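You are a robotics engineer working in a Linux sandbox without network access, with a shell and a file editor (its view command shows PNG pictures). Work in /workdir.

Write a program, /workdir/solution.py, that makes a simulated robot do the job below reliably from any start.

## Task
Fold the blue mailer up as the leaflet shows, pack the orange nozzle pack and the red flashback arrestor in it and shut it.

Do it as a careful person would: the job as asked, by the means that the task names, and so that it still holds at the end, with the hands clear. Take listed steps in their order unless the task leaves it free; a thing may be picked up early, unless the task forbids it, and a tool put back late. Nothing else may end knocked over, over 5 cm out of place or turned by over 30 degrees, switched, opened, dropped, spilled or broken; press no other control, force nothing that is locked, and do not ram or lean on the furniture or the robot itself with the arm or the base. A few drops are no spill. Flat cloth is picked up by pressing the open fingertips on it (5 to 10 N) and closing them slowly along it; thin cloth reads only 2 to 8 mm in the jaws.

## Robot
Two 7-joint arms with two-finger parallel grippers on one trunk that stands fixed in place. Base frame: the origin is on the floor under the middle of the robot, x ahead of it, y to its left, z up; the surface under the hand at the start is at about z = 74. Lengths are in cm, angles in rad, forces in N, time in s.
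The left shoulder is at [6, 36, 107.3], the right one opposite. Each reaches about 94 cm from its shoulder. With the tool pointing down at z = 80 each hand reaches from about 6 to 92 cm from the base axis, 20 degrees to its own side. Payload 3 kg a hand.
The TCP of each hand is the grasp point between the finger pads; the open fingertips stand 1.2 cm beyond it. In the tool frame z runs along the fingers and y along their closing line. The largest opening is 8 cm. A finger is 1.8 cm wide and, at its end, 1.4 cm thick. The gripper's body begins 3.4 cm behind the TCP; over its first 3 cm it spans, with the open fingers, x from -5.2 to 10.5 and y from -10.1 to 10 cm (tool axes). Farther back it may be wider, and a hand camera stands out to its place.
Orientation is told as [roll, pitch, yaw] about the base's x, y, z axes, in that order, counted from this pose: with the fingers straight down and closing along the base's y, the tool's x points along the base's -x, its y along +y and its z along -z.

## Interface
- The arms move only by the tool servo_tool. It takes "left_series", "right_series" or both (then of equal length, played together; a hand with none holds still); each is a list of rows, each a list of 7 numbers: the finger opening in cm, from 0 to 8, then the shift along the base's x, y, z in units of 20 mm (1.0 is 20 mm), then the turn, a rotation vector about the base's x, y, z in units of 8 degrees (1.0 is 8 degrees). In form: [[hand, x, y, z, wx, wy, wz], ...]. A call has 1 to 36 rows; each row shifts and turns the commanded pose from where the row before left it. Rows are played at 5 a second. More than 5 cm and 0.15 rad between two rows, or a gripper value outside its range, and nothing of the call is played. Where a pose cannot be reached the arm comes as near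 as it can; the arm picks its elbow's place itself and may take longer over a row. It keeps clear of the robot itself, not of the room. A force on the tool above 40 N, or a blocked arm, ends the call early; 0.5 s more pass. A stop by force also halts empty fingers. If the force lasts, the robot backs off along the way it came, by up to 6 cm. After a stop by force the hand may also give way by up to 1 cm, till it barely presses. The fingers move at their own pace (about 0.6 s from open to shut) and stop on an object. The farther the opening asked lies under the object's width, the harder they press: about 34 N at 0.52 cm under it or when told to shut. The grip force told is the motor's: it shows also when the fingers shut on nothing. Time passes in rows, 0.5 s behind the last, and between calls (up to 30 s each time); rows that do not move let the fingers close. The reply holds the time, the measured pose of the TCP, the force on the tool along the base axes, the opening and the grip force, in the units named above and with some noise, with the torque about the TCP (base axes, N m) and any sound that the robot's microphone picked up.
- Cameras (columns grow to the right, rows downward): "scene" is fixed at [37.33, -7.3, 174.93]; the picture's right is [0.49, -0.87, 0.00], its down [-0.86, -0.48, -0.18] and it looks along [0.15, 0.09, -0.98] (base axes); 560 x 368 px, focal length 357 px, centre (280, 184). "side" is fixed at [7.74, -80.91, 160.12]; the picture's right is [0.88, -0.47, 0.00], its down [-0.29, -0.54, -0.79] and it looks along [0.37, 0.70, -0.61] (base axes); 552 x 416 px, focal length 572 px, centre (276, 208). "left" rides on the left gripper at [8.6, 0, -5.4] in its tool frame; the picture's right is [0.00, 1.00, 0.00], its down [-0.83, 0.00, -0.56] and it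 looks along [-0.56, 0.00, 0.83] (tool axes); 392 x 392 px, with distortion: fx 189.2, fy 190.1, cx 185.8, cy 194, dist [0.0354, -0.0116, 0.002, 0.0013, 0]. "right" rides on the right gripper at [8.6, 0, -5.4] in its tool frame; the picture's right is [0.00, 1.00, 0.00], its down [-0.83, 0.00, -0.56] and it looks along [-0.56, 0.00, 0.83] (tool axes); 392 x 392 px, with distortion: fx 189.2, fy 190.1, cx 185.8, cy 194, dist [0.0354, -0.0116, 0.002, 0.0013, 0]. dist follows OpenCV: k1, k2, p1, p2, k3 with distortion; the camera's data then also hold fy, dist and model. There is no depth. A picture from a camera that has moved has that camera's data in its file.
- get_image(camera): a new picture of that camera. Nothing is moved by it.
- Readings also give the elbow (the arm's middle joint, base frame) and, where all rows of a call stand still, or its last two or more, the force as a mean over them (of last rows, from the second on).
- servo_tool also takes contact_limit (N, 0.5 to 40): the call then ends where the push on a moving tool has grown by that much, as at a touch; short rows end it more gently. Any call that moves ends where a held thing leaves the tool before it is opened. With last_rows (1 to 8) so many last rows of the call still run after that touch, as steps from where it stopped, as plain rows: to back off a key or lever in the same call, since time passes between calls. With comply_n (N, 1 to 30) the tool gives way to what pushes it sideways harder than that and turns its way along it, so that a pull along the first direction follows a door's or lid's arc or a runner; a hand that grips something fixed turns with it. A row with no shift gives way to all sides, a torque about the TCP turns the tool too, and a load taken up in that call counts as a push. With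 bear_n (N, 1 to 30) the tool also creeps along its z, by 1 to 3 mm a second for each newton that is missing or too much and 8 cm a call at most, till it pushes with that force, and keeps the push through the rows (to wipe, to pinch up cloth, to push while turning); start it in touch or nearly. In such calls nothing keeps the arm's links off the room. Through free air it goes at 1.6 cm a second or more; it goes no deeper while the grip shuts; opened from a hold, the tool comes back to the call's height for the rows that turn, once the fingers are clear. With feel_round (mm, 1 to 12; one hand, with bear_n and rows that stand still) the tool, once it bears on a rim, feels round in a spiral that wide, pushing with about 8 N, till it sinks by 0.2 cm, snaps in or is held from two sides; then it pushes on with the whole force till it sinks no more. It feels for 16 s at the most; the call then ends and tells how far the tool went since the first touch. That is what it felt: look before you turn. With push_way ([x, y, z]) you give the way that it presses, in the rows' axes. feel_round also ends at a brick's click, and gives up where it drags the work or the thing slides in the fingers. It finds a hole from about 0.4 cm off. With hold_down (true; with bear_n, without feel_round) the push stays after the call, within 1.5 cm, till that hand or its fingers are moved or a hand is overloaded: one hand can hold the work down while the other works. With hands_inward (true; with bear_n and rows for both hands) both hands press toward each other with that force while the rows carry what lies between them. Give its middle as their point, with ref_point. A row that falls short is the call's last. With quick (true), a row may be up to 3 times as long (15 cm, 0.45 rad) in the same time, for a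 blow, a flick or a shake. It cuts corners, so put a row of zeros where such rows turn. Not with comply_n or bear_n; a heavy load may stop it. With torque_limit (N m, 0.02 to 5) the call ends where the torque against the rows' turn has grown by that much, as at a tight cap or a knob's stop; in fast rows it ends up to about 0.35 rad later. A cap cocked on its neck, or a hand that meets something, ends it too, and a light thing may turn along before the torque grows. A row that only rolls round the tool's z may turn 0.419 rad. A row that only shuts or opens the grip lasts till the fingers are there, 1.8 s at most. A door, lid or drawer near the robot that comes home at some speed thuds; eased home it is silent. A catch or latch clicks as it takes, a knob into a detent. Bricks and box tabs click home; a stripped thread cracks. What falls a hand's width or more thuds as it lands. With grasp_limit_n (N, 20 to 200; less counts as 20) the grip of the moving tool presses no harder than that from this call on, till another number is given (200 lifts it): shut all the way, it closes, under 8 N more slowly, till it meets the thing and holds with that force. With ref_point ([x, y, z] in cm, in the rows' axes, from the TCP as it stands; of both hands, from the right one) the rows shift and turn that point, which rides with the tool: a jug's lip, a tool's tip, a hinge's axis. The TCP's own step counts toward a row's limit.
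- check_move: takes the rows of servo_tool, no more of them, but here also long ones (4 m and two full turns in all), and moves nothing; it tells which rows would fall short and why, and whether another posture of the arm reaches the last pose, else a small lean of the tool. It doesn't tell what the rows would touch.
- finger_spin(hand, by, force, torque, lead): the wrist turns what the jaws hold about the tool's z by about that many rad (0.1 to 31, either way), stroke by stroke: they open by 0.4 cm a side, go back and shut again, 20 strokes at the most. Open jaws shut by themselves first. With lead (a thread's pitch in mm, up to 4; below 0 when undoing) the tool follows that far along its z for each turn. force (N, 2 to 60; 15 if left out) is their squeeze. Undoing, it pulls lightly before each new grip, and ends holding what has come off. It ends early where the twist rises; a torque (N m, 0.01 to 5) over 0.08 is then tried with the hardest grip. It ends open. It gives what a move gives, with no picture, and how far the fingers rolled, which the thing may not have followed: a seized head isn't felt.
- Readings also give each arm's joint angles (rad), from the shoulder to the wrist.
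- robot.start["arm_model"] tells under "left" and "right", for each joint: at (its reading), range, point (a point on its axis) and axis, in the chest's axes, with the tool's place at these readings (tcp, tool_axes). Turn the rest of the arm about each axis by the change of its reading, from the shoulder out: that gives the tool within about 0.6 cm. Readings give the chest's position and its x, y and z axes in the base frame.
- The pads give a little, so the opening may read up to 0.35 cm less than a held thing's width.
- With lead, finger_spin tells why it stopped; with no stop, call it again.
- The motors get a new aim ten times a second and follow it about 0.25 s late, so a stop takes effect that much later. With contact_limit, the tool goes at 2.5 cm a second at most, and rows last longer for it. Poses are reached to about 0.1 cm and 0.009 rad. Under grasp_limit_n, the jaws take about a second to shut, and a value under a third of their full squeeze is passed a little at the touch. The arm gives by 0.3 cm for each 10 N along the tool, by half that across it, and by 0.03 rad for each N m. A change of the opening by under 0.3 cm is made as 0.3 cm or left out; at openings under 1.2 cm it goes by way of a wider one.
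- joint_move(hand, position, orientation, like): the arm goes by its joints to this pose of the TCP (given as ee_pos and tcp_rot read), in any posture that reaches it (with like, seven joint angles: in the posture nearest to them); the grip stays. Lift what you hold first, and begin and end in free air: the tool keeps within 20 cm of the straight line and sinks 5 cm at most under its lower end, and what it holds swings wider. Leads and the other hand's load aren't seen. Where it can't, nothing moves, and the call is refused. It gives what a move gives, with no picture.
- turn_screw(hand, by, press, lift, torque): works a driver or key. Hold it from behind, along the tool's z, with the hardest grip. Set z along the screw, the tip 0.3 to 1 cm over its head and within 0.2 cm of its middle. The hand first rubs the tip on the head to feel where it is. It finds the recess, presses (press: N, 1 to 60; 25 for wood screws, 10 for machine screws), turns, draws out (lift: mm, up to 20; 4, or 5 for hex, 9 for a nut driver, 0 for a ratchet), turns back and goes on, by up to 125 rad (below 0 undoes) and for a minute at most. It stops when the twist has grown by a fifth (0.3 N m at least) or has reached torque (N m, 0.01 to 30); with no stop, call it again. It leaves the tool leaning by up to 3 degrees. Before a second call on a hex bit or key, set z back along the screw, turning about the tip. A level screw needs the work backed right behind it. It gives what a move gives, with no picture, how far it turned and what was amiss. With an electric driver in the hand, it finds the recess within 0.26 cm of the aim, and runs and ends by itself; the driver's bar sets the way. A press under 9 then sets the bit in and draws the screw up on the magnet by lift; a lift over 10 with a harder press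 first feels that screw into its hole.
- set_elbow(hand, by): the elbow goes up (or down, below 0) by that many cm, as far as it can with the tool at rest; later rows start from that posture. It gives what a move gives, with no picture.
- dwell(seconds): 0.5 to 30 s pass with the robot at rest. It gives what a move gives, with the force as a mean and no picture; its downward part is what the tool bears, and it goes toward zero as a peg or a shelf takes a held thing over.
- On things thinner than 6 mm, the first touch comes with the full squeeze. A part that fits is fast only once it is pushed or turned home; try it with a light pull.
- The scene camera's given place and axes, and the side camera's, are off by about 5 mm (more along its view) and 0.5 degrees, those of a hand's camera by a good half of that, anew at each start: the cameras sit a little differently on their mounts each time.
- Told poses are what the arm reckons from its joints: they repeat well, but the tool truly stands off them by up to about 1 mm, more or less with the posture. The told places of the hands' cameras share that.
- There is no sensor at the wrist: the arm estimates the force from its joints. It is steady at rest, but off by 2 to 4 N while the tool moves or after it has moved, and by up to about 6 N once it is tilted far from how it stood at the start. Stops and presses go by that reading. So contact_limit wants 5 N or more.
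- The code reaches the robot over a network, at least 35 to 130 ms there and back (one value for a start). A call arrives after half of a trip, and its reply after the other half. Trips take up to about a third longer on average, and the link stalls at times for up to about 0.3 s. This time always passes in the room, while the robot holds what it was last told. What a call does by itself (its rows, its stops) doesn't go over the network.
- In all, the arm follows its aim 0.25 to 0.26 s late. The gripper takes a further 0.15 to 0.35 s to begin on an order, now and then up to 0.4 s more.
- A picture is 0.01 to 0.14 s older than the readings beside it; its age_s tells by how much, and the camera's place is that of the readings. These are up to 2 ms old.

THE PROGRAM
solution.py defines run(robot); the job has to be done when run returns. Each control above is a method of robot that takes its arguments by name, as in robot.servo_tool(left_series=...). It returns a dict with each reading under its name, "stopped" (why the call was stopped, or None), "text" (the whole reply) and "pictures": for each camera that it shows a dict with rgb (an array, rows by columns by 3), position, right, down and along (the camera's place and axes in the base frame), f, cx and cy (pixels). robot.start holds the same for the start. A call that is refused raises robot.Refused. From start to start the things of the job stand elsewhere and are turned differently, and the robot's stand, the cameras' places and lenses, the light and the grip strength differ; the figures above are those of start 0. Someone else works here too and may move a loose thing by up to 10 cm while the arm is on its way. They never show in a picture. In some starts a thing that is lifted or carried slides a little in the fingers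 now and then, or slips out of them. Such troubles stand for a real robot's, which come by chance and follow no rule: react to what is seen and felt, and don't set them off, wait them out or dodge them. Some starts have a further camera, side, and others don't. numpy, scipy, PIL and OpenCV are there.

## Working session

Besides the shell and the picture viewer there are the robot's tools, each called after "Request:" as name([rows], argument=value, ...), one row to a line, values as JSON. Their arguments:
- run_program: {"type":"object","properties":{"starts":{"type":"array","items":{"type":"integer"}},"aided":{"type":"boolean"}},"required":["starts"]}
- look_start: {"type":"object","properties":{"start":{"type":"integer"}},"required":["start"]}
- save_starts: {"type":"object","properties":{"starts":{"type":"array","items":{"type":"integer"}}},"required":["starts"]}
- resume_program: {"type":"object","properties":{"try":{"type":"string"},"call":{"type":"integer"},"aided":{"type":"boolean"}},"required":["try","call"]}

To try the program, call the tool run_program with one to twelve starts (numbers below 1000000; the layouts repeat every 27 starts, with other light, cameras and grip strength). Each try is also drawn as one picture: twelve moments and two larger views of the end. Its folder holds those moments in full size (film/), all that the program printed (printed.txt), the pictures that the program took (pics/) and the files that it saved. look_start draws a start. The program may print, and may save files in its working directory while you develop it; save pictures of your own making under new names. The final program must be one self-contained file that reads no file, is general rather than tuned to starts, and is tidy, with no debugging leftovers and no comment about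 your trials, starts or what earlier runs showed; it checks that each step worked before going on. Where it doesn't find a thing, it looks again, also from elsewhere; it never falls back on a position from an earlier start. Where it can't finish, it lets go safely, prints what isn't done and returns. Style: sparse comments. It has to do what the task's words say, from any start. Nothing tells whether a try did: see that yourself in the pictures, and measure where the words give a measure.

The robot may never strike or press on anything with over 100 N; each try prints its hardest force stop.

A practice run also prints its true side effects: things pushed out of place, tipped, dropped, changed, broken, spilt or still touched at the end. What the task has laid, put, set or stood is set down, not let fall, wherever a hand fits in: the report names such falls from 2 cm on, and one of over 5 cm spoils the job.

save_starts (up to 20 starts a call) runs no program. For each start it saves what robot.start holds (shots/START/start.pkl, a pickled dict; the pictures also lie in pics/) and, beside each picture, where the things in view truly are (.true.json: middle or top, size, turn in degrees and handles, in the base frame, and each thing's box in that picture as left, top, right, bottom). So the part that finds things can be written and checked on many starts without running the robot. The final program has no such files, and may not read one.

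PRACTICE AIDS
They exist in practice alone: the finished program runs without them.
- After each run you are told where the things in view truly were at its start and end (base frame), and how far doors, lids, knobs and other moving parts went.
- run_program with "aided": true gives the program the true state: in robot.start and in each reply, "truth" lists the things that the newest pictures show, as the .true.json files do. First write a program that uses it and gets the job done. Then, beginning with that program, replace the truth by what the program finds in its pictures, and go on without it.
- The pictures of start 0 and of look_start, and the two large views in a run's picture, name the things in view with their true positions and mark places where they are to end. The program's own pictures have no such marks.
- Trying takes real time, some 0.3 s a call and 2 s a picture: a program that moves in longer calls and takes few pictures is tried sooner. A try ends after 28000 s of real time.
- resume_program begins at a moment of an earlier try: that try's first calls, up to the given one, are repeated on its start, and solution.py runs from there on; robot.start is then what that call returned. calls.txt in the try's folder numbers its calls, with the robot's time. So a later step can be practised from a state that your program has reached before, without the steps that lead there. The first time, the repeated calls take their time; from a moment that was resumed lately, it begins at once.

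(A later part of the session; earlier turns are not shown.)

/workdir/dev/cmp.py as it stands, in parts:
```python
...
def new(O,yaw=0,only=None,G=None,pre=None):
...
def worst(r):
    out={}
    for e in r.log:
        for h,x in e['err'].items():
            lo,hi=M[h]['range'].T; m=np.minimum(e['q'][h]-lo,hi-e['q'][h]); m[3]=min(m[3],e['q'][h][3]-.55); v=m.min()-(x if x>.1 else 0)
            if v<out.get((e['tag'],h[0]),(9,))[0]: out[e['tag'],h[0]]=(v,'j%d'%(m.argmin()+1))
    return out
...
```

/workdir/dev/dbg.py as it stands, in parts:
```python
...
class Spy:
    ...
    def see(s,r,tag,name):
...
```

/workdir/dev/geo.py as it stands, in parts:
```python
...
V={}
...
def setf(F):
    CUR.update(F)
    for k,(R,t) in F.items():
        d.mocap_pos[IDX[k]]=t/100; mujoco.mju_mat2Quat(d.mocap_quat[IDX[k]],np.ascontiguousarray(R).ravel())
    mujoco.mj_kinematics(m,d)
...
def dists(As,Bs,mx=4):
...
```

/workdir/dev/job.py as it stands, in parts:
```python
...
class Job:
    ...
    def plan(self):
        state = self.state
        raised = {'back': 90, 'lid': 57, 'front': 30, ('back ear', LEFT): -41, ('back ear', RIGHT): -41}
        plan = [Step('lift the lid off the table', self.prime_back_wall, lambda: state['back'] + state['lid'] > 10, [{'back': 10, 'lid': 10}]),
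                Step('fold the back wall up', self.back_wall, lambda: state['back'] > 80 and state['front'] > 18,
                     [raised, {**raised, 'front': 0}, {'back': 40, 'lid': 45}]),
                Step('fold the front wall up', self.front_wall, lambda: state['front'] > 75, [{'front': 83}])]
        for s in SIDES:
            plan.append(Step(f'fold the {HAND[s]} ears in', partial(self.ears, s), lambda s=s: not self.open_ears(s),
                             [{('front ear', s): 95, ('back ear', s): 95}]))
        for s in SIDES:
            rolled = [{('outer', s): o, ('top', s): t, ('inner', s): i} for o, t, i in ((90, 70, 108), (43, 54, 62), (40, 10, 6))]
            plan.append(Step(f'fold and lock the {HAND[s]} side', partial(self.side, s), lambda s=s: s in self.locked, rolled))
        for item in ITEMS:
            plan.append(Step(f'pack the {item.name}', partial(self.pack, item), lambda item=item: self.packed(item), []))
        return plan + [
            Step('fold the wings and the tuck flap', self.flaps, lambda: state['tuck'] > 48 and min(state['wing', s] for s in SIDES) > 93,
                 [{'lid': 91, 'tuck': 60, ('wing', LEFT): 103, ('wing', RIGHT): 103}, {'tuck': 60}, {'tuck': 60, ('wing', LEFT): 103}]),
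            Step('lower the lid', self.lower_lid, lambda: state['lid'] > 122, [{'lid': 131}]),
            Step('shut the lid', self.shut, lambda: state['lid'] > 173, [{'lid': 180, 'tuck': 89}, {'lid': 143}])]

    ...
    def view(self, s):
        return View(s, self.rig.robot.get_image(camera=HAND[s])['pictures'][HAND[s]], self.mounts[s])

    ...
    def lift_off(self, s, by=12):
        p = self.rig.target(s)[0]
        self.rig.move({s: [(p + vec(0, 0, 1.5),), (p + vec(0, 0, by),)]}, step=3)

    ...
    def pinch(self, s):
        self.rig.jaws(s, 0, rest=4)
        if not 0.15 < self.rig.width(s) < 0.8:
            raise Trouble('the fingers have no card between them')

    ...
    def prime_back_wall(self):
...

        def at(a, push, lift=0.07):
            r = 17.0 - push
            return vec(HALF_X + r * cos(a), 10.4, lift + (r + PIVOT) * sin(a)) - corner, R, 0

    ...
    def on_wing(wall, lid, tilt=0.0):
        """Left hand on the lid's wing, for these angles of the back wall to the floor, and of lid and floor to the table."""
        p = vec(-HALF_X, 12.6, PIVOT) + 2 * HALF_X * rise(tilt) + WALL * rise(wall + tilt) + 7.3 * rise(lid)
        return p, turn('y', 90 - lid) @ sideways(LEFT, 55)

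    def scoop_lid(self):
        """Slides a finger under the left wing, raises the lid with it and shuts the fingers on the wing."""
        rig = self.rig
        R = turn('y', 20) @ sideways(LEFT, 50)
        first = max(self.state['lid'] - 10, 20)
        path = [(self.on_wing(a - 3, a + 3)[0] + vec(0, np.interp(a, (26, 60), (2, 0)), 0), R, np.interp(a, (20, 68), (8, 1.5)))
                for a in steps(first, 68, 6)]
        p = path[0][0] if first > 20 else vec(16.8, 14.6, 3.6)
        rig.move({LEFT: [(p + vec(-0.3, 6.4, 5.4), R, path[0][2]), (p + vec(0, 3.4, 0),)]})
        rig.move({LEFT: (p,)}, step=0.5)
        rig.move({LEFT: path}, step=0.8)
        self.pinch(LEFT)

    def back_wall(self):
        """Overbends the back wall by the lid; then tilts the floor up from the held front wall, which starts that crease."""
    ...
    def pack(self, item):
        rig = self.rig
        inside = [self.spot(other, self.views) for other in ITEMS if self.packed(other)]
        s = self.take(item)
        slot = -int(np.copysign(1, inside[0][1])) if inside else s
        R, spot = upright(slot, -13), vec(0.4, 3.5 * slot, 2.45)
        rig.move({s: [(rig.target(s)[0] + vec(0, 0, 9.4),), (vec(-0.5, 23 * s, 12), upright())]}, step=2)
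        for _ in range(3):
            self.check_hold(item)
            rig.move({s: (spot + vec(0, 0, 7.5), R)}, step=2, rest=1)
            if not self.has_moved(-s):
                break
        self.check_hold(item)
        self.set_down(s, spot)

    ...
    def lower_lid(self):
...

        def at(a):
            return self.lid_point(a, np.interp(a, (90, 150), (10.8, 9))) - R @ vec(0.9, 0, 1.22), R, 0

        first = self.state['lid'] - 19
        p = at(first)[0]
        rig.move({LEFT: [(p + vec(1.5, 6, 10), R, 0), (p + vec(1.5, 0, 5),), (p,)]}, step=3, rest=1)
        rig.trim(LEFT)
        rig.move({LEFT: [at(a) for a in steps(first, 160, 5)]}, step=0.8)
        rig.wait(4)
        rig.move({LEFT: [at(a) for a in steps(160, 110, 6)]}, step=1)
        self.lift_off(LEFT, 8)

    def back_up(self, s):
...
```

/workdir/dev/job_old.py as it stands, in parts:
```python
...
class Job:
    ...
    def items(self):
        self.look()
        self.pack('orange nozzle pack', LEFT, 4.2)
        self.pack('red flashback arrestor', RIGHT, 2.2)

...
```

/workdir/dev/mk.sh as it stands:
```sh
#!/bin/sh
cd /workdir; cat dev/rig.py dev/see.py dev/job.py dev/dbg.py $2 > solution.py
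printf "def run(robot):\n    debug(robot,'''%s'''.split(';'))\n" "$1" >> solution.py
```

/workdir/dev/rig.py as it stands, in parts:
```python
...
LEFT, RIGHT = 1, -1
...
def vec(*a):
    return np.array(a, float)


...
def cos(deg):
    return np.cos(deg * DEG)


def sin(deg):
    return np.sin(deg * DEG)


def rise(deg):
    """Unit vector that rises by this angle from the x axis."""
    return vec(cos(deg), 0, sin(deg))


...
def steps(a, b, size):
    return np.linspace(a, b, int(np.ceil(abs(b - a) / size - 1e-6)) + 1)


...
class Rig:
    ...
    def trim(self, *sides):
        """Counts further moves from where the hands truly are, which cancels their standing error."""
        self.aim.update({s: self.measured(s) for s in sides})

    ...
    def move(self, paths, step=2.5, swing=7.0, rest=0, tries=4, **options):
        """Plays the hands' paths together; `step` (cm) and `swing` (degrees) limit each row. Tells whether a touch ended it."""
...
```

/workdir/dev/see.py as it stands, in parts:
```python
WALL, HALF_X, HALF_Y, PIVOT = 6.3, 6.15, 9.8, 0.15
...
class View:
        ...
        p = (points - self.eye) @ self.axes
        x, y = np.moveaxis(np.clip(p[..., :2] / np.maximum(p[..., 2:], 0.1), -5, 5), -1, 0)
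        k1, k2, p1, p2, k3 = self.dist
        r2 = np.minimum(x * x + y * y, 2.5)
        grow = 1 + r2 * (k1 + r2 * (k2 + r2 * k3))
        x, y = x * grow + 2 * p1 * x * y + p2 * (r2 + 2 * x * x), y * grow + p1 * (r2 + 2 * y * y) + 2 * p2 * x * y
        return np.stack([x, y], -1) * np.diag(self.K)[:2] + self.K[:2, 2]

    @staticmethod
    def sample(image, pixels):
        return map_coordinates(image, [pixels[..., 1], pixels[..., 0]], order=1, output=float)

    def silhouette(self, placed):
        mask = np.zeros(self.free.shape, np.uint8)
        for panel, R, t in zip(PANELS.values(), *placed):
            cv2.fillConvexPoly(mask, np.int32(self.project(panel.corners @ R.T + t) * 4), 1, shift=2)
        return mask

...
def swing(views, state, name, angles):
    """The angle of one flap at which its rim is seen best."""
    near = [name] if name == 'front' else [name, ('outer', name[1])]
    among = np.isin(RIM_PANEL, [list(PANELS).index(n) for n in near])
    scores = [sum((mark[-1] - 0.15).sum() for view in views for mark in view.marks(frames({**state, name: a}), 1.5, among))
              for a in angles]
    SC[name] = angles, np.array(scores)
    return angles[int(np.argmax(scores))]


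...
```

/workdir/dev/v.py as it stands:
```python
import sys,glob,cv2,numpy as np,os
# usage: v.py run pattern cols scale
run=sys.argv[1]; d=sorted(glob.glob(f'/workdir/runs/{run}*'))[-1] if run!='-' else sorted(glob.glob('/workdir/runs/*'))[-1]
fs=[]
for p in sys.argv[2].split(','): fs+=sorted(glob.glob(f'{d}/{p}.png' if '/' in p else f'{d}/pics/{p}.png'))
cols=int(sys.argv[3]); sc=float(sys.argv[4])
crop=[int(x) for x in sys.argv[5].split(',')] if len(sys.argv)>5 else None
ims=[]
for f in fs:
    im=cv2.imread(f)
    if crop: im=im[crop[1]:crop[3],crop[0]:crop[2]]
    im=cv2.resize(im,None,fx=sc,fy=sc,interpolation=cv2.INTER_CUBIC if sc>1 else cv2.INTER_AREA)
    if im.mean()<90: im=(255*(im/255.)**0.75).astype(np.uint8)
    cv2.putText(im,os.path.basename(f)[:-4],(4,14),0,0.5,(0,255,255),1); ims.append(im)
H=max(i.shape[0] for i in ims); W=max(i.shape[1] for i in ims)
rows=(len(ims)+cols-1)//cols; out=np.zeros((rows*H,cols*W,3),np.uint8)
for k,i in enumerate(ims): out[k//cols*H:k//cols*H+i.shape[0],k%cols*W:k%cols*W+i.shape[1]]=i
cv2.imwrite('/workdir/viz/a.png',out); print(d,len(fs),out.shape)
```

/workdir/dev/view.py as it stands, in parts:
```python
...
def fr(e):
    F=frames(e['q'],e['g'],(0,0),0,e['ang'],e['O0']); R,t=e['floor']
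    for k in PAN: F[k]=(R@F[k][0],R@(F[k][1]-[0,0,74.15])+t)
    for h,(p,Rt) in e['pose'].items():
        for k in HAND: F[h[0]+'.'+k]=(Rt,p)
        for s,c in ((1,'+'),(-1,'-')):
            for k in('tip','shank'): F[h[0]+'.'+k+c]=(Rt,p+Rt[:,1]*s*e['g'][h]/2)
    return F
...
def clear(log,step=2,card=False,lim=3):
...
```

```bash
cd /workdir; grep -H -A1 "passed its limit" runs/*/marks.txt runs/*/printed.txt 2>/dev/null | grep -v '^--' | cut -c1-210 | tail -40; python3 dev/v.py 055_start110 '03[0-4]*left' 4 1; ls runs/055_start110/pics | head -20
```

```text
runs/010_start0/printed.txt:  STOP stopped in row 6 (left hand): the force on the tool passed its limit at 40 N (the readings
runs/010_start0/printed.txt-[6] push t=15.1 | l p[0.07 4.   1.81] e[0.07 0.   0.9 ] F[-5.67  2.53 28.67] g8.01 | r p[-8.29 -4.18  1.59] e[0. 0. 0.] F[-4.65 -3.1  -1.31] g8.01
runs/011_start0/printed.txt:  STOP stopped in row 6 (left hand): the force on the tool passed its limit at 40 N (the readings
runs/011_start0/printed.txt-[6] push t=14.0 | l p[0.06 4.02 1.82] e[0.06 0.02 0.57] F[ 2.37  0.98 10.9 ] g8.01 | r p[-13.14  -1.98   1.23] e[0. 0. 0.] F[-12.03  -6.52  19.99] g0.0
runs/012_start0/printed.txt:  STOP stopped in row 9 (right hand): the force on the tool passed its limit at 40 N (the reading
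runs/012_start0/printed.txt:  STOP stopped in row 19 (left hand): the force on the tool passed its limit at 40 N (the reading
runs/012_start0/printed.txt-[21] front t=42.6 | l p[14.63  2.36  1.89] e[ 0.    0.19 -0.09] F[-1.34 -0.33  1.19] g7.98 | r p[-13.64  -3.98   1.49] e[ 0.31 -0.98  0.27] F[ 3.45 -6.48 22.85] g0.03
runs/014_start7/printed.txt:  STOP stopped in row 18 (right hand): the force on the tool passed its limit at 42 N (the readin
runs/014_start7/printed.txt-[14] a178 t=438.6 | l p[10.39  5.86  1.71] e[0.25 0.01 0.5 ] F[0.9 1.4 6. ] g7.97 | r p[-1.74 -4.41  4.02] e[0. 0. 0.] F[1.  1.7 8.2] g0.0
runs/015_start7/printed.txt:  STOP stopped in row 11 (left hand): the force on the tool passed its limit at 40 N (the reading
runs/015_start7/printed.txt-[8] a30 t=482.3 | r p[-7.39 -6.02  5.69] e[0. 0. 0.] F[-0.1  0.7 -0.4] g0.0
runs/015_start7/printed.txt:  STOP stopped in row 14 (right hand): the force on the tool passed its limit at 46 N (the readin
runs/015_start7/printed.txt-[12] a2 t=495.4 | r p[-8.56 -5.77  4.22] e[0. 0. 0.] F[-2.1 -0.9  4.4] g0.0
runs/015_start7/printed.txt:  STOP stopped in row 3 (right hand): the force on the tool passed its limit at 51 N (the reading
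runs/015_start7/printed.txt-    REST F=72 lFe=-25 rFe=-16 rW=1 ([47.3, 6.0, 74.2], -81.0, 0)
runs/020_start0/printed.txt:  NOTE ['stopped in row 3 (left hand): the force on the tool passed its limit at 40 N (the readings are from after the stop); the commanded pose is now the measured one']
runs/020_start0/printed.txt-[5] TROUBLE t=12  @47.5,8.1,-0.1 y0
runs/020_start0/printed.txt:TROUBLE stopped in row 3 (left hand): the force on the tool passed its limit at 40 N (the readings are from after the stop); the commanded pose is now the mea
runs/022_start0/printed.txt:  NOTE ['stopped in row 5 (left hand): the force on the tool passed its limit at 40 N (the readings are from after the stop); the commanded pose is now the measured one']
runs/022_start0/printed.txt-[23] TROUBLE  @47.4,8.1,0.0 y0
runs/022_start0/printed.txt:TROUBLE stopped in row 5 (left hand): the force on the tool passed its limit at 40 N (the readings are from after the stop); the commanded pose is now the mea
runs/024_start0/printed.txt:  NOTE stopped in row 12 (left hand): the force on the tool passed its limit at 40 N (the readings are from after the
runs/024_start0/printed.txt-[4] TROUBLE B=82 Lid=-26 lBe=-16? rBe=-16 @47.4,8.1,-0.1 y0
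runs/024_start0/printed.txt:TROUBLE stopped in row 12 (left hand): the force on the tool passed its limit at 40 N (the readings are from after the stop); the commanded pose is now the me
runs/026_start0/printed.txt:  NOTE stopped in row 2 (right hand): the force on the tool passed its limit at 40 N (the readings are from after the
runs/026_start0/printed.txt-[10] TROUBLE  @47.7,8.2,-0.1 y0
runs/026_start0/printed.txt:TROUBLE stopped in row 2 (right hand): the force on the tool passed its limit at 40 N (the readings are from after the stop); the commanded pose is now the me
runs/027_start0/printed.txt:  NOTE stopped in row 11 (right hand): the force on the tool passed its limit at 40 N (the readings are from after th
runs/027_start0/printed.txt-[11] TROUBLE B=13 Lid=-1 @47.4,8.0,-0.1 y0
runs/027_start0/printed.txt:TROUBLE stopped in row 11 (right hand): the force on the tool passed its limit at 40 N (the readings are from after the stop); the commanded pose is now the m
runs/029_start0/printed.txt:  NOTE stopped in row 5 (right hand): the force on the tool passed its limit at 40 N (the readings are from after the
runs/029_start0/printed.txt-[47] E 90 le-0.03,0.19,0.18 re0.18,-0.24,0.55 B=59 lBe=55 rBe=-13 rO=-2 @47.8,6.7,0.0 y0 t1
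runs/029_start0/printed.txt:  NOTE stopped in row 5 (left hand): the force on the tool passed its limit at 40 N (the readings are from after the 
runs/029_start0/printed.txt-[63] E 90 le0.26,0.21,0.56 re0.03,-0.27,0.17 B=55 rBe=46 @50.4,7.9,-0.1 y-7
runs/030_start0/printed.txt:  NOTE stopped in row 2 (right hand): the force on the tool passed its limit at 40 N (the readings are from after the
runs/030_start0/printed.txt-[59] E 10 lBe=-13 lO=0 rO=-0 rT=-0 rI=0 @49.2,7.2,0.0 y6
runs/031_start0/printed.txt:  NOTE stopped in row 12 (right hand): the force on the tool passed its limit at 40 N (the readings are from after th
runs/031_start0/printed.txt-[53] E behind B=78 lBe=-11 @48.6,6.5,0.0 y0
runs/033_start0/printed.txt:  NOTE stopped in row 5 (right hand): the force on the tool passed its limit at 40 N (the readings are from after the stop); the commanded pose is now the measured one
runs/033_start0/printed.txt-[19] S 90  @48.7,7.3,-0.1 y4
000_left.json
000_left.png
000_right.json
000_right.png
000_scene.json
000_scene.png
000_side.json
000_side.png
002_left.json
002_left.png
003_right.json
003_right.png
006_left.json
006_left.png
007_right.json
007_right.png
014_left.json
014_left.png
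029_left.json
029_left.pngTraceback (most recent call last):
  File "/workdir/dev/v.py", line 15, in <module>
    H=max(i.shape[0] for i in ims); W=max(i.shape[1] for i in ims)
ValueError: max() iterable argument is empty
```

```bash
cd /workdir; python3 - <<'E'
s=open('dev/job.py').read()
a=s.index("        def at(a, push, lift=0.07):"); b=s.index("    @staticmethod\n    def on_wing")
s=s[:a]+'''        def at(a, push=None, lift=0.07):
            r = 17.0 - (push or np.interp(a, (0, 20, 40, 66), (0.7, 0.9, 1.2, 2.2)))
            return vec(HALF_X + r * cos(a), 10.4, lift + (r + PIVOT) * sin(a)) - corner, R, 0

        first = max(self.lid_slope() - 2, 0)
        rig.move({LEFT: [(at(first, -1, 14)[0] + vec(-4, 6, 0), R, 0), at(first, -1, 3)]}, step=4)
        for height, step in ((0.6, 1), (0.25, 0.08), (0.09, 0.08)):
            rig.move({LEFT: at(first, -0.7, height)}, step=step, rest=1)
            rig.trim(LEFT)
        rig.move({LEFT: at(first)}, step=0.2)
        rig.move({LEFT: [at(a) for a in steps(first + 2, 66, 4)]}, step=1.2)
        rig.move({LEFT: [at(a) for a in steps(62, 38, 4)] + [at(34, -1.2), (at(34, -1.5)[0] + vec(0, 9, 3),)]}, step=1.5)
        self.lift_off(RIGHT)

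    def lid_slope(self):
        return (self.state['back'] + 2 * self.state['lid']) / 3

'''+s[b:]
a=s.index("        first = max(self.state['lid'] - 10, 20)"); b=s.index("        self.pinch(LEFT)\n\n    def back_wall")
s=s[:a]+'''
        def at(a):
            opening = np.interp(a, (20, 68), (8, 1.5))
            return self.on_wing(a - 3, a + 3)[0] + vec(0, np.interp(a, (26, 60), (1.7, 0)), 0) - rise(-20) * opening / 2, R, opening

        first = max(self.lid_slope() - 10, 9)
        p, _, opening = at(first)
        rig.move({LEFT: [(p + vec(0, 6.5, 5.5), R, opening), (p + vec(0, 3.5, 0),)]}, rest=1)
        rig.trim(LEFT)
        rig.move({LEFT: (p,)}, step=0.5)
        rig.move({LEFT: [at(a) for a in steps(first, 68, 6)]}, step=0.8)
'''+s[b:]
s=s.replace("lambda: state['back'] + state['lid'] > 10, [{'back': 10, 'lid': 10}]","lambda: self.lid_slope() > 11, [{'back': 15, 'lid': 15}]")
s=s.replace("vec(0.4, 3.5 * slot, 2.45)","vec(0.8, 3.5 * slot, 2.45)")
open('dev/job.py','w').write(s)
s=open('dev/see.py').read()
s=s.replace("    SC[name] = angles, np.array(scores)\n","")
open('dev/see.py','w').write(s)
E
sed -i 's/return angles\[int/return angles[int/' dev/see.py
cat > dev/clr.py <<'E'
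"""clr.py steps [x y]: clearances along the dry path"""
import sys; sys.path.insert(0,'/workdir/dev')
import cmp,view,numpy as np
only=eval(sys.argv[1])
for O in ([(float(sys.argv[2]),float(sys.argv[3]))] if len(sys.argv)>2 else [(47.5,-4),(47.5,13),(58.5,-4),(58.5,13)]):
    r=cmp.new(O,0,only); print(O,{k:(round(v[0],2),v[1]) for k,v in cmp.worst(r).items() if v[0]<.15}); view.clear(r.log,1)
E
python3 dev/clr.py '[0,1]'; python3 - <<'E'
import sys; sys.path.insert(0,'/workdir/dev')
import cmp,numpy as np
from geo import *
import view
r=cmp.new((52,4),0,[0,1])
for e in r.log:
    p,R=e['pose']['left']; g=e['g']['left']
    if p[2]<78.5 and e['tag'][0]=='1':
        low=min((p+R@np.array([x,y,1.22]))[2] for x in(-.9,.9) for y in(g/2+1.43,-g/2-1.43)); palm=min((V['l.body']@R.T+p)[:,2]); blk=min((V['l.blk']@R.T+p)[:,2])
        print(p-[52,4,74],g,'%.2f %.2f %.2f'%(low-74,palm-74,blk-74))
# prime: tuck vs hand
for e in r.log:
    p,R=e['pose']['left']
    if e['tag'][0]=='0' and abs(p[1]-4-10.6)<.8 and p[2]>84 and e['g']['left']==0:
        a=np.degrees(np.arctan2(p[2]-74-1.5,p[0]-52-6.15-1.2)); e['ang']={'B':a-10,'Lid':15,'lW':8}; setf(view.fr(e)); print('%.0f'%a,[(round(x,1),i,j) for x,i,j in dists([k for k in L if 'tip' not in k],CARD,1.5)[:3]])
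E
```

```text
(47.5, -4) {('0 lift the lid off the table', 'r'): (np.float64(-2.29), 'j7'), ('1 fold the back wall up', 'r'): (np.float64(-2.29), 'j7')}
(47.5, 13) {('1 fold the back wall up', 'r'): (np.float64(0.08), 'j7')}
(58.5, -4) {('1 fold the back wall up', 'r'): (np.float64(0.11), 'j7')}
(58.5, 13) {}
[15.8  17.8   3.69] 8.0 0.45 1.59 2.11
[15.8  17.8   3.69] 8.0 0.45 1.59 2.11
[15.8  17.3   3.69] 8.0 0.45 1.59 2.11
[15.8  16.8   3.69] 8.0 0.45 1.59 2.11
[15.8  16.3   3.69] 8.0 0.45 1.59 2.11
[15.8  15.8   3.69] 8.0 0.45 1.59 2.11
[15.8  15.3   3.69] 8.0 0.45 1.59 2.11
[15.8  14.8   3.69] 8.0 0.45 1.59 2.11
[15.8  14.3   3.69] 8.0 0.45 1.59 2.11
[15.8  14.3   3.69] 8.0 0.45 1.59 2.11
[15.65 14.3   4.38] 8.0 1.14 2.28 2.80
34 [(0.8, 'l.shank+', 'lW')]
38 [(0.8, 'l.shank+', 'lW')]
42 [(0.7, 'l.shank+', 'lW')]
46 [(0.6, 'l.shank+', 'lW'), (1.4, 'l.shank-', 'lW')]
50 [(0.5, 'l.shank+', 'lW'), (1.3, 'l.shank-', 'lW')]
54 [(0.4, 'l.shank+', 'lW'), (1.2, 'l.shank-', 'lW')]
58 [(0.3, 'l.shank+', 'lW'), (1.1, 'l.shank-', 'lW')]
62 [(0.2, 'l.shank+', 'lW'), (1.0, 'l.shank-', 'lW')]
66 [(0.1, 'l.shank+', 'lW'), (1.0, 'l.shank-', 'lW')]
62 [(0.2, 'l.shank+', 'lW'), (1.0, 'l.shank-', 'lW')]
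58 [(0.3, 'l.shank+', 'lW'), (1.1, 'l.shank-', 'lW')]
54 [(0.4, 'l.shank+', 'lW'), (1.2, 'l.shank-', 'lW')]
50 [(0.5, 'l.shank+', 'lW'), (1.3, 'l.shank-', 'lW')]
46 [(0.6, 'l.shank+', 'lW'), (1.4, 'l.shank-', 'lW')]
42 [(0.7, 'l.shank+', 'lW')]
38 [(0.8, 'l.shank+', 'lW')]
36 [(1.5, 'l.shank+', 'lW')]
34 []
```

```bash
cd /workdir; ls; ls dev; wc -l dev/rig.py dev/see.py dev/job.py; cat dev/rig.py
```

```text
__pycache__
dev
pics
runs
shots
solution.py
start0
tr.py
viz
cam.py
chk.py
clr.py
cmp.py
dbg.py
dbg_old.py
dry.py
e1.py
e2.py
e3.py
e4.py
e5.py
e6.py
e7.py
e8.py
geo.py
job.py
job_old.py
kin.py
lg.py
lib.py
lv.py
m.py
mk.py
mk.sh
mm
pe.py
res.py
rig.py
rig_old.py
sb.py
scan.py
see.py
see_old.py
sim.py
t.py
ti.py
tl.py
v.py
view.py
x1.py
x2.py
  168 dev/rig.py
  308 dev/see.py
  668 dev/job.py
 1144 total
import re
from collections import namedtuple
from contextlib import suppress
from functools import partial

import numpy as np
import cv2
from scipy.ndimage import map_coordinates
from scipy.spatial.transform import Rotation

DEG = np.pi / 180
TABLE = 74.0
LEFT, RIGHT = 1, -1
SIDES = (LEFT, RIGHT)
HAND = {LEFT: 'left', RIGHT: 'right'}
DOWN = np.diag([-1.0, 1.0, -1.0])


class Trouble(Exception):
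    pass


def vec(*a):
    return np.array(a, float)


def turn(axis, deg):
    return Rotation.from_rotvec(np.eye(3)['xyz'.index(axis)] * deg * DEG).as_matrix()


def cos(deg):
    return np.cos(deg * DEG)


def sin(deg):
    return np.sin(deg * DEG)


def rise(deg):
    """Unit vector that rises by this angle from the x axis."""
    return vec(cos(deg), 0, sin(deg))


def half_turn(deg):
    return (deg + 90) % 180 - 90


def steps(a, b, size):
    return np.linspace(a, b, int(np.ceil(abs(b - a) / size - 1e-6)) + 1)


def upright(s=0, out=0.0, back=0.0):
    """Jaws along y, camera toward the robot; leaning out to side s and back to the robot."""
    return turn('x', -s * out) @ turn('y', -back) @ DOWN


def sideways(s, out):
    """Jaws along x, camera on top; leaning out to side s."""
    return turn('x', -s * out) @ turn('z', 90 * s) @ DOWN


def tip(R, opening, way):
    """Offset from the TCP of the fingertip corner (or edge) that leads along `way`."""
    pts = np.array([[x, y, 1.22] for x in (-0.9, 0.9) for y in (-opening / 2 - 1.43, opening / 2 + 1.43)]) @ R.T
    lead = pts @ way
    return pts[lead > lead.max() - 0.01].mean(0)


class Rig:
    """Moves the hands through (position, rotation, opening) waypoints given in the mailer's frame."""

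    def __init__(self, robot):
        self.robot = robot
        self.reading = robot.start
        self.origin, self.axes = vec(50, 0, TABLE), np.eye(3)
        self.aim = {s: self.measured(s) for s in SIDES}
        self.opening = {s: float(np.clip(self.width(s), 0, 8)) for s in SIDES}
        self.carrier = None
        self.clicks = 0

    def call(self, control, **arguments):
        try:
            self.reading = getattr(self.robot, control)(**arguments)
        except self.robot.Refused as refusal:
            raise Trouble(str(refusal)) from refusal
        self.clicks += sum(heard.count('click') for heard in re.findall(r'heard:.*', self.reading['text']))

    def measured(self, s):
        r, h = self.reading, HAND[s]
        return vec(*r[h + '_ee_pos']), Rotation.from_euler('xyz', r[h + '_tcp_rot']).as_matrix() @ DOWN

    def local(self, pose):
        return self.axes.T @ (pose[0] - self.origin), self.axes.T @ pose[1]

    def pose(self, s):
        return self.local(self.measured(s))

    def target(self, s):
        return self.local(self.aim[s])

    def width(self, s):
        return self.reading[HAND[s] + '_grip_width']

    def trim(self, *sides):
        """Counts further moves from where the hands truly are, which cancels their standing error."""
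        self.aim.update({s: self.measured(s) for s in sides})

    def settle(self, s, p, R, posture):
        """Brings the arm to the posture nearest to `posture` that gives this pose in the base frame."""
        with suppress(Trouble):
            self.call('joint_move', hand=HAND[s], position=p.tolist(), like=posture,
                      orientation=Rotation.from_matrix(R @ DOWN).as_euler('xyz').tolist())
            self.trim(s)

    def wait(self, seconds):
        self.call('dwell', seconds=seconds)

    def jaws(self, s, opening, rest=3, **options):
        self.move({s: (None, None, opening)}, rest=rest, **options)

    def move(self, paths, step=2.5, swing=7.0, rest=0, tries=4, **options):
        """Plays the hands' paths together; `step` (cm) and `swing` (degrees) limit each row. Tells whether a touch ended it."""
        paths = {s: p if isinstance(p, list) else [p] for s, p in paths.items()}
        now = {s: (*self.aim[s], self.opening[s]) for s in paths}
        rows, reached = {s: [] for s in paths}, {s: [] for s in paths}
        for i in range(max(map(len, paths.values()))):
            legs = {}
            for s, path in paths.items():
                p, R, g = (*path[min(i, len(path) - 1)], None, None)[:3]
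                p = now[s][0] if p is None else self.origin + self.axes @ p
                R = now[s][1] if R is None else self.axes @ R
                legs[s] = (p - now[s][0], Rotation.from_matrix(R @ now[s][1].T).as_rotvec(), now[s][2] if g is None else g)
            n = max(max(np.linalg.norm(d) / step, np.linalg.norm(w) / DEG / swing) for d, w, _ in legs.values())
            n = max(1, int(np.ceil(n - 1e-6)))
            for s, (d, w, g) in legs.items():
                for _ in range(n):
                    now[s] = (now[s][0] + d / n, Rotation.from_rotvec(w / n).as_matrix() @ now[s][1], float(g))
                    rows[s].append([float(x) for x in (g, *(d / n / 2), *(w / n / DEG / 8))])
                    reached[s].append(now[s])
        for s in paths:
            rows[s] += [[now[s][2]] + [0.0] * 6] * rest
            reached[s] += [now[s]] * rest
        total = len(rows[s])
        for a in range(0, total, 36):
            self.call('servo_tool', **{HAND[s] + '_series': rows[s][a:a + 36] for s in paths}, **options)
            for s in paths:
                *self.aim[s], self.opening[s] = reached[s][min(a + 36, total) - 1]
            why = self.reading['stopped']
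            if 'out of reach' in self.reading['text']:
                self.trim(*paths)
                raise Trouble('a pose was out of reach')
            if not why:
                continue
            still = {s: self.target(s) for s in SIDES if s not in paths}
            self.trim(*SIDES)
            if 'contact_limit' in options and 'passed its limit' not in why:
                return True
            row = re.search(r'row (\d+)', why)
            jolted = any(HAND[s] + ' hand' in why for s in still)
            brushed = 'left the tool' in why and not self.carrier
            if not (tries and row and (jolted or brushed)):
                raise Trouble(why)
            if still:
                self.move(still, step=0.3, rest=1, tries=0)
            left_over = {s: [(*self.local(w[:2]), w[2]) for w in reached[s][a + max(int(row[1]) - 2, 0):]] for s in paths}
            return self.move(left_over, step, swing, 0, tries - 1, **options)
        return False
```

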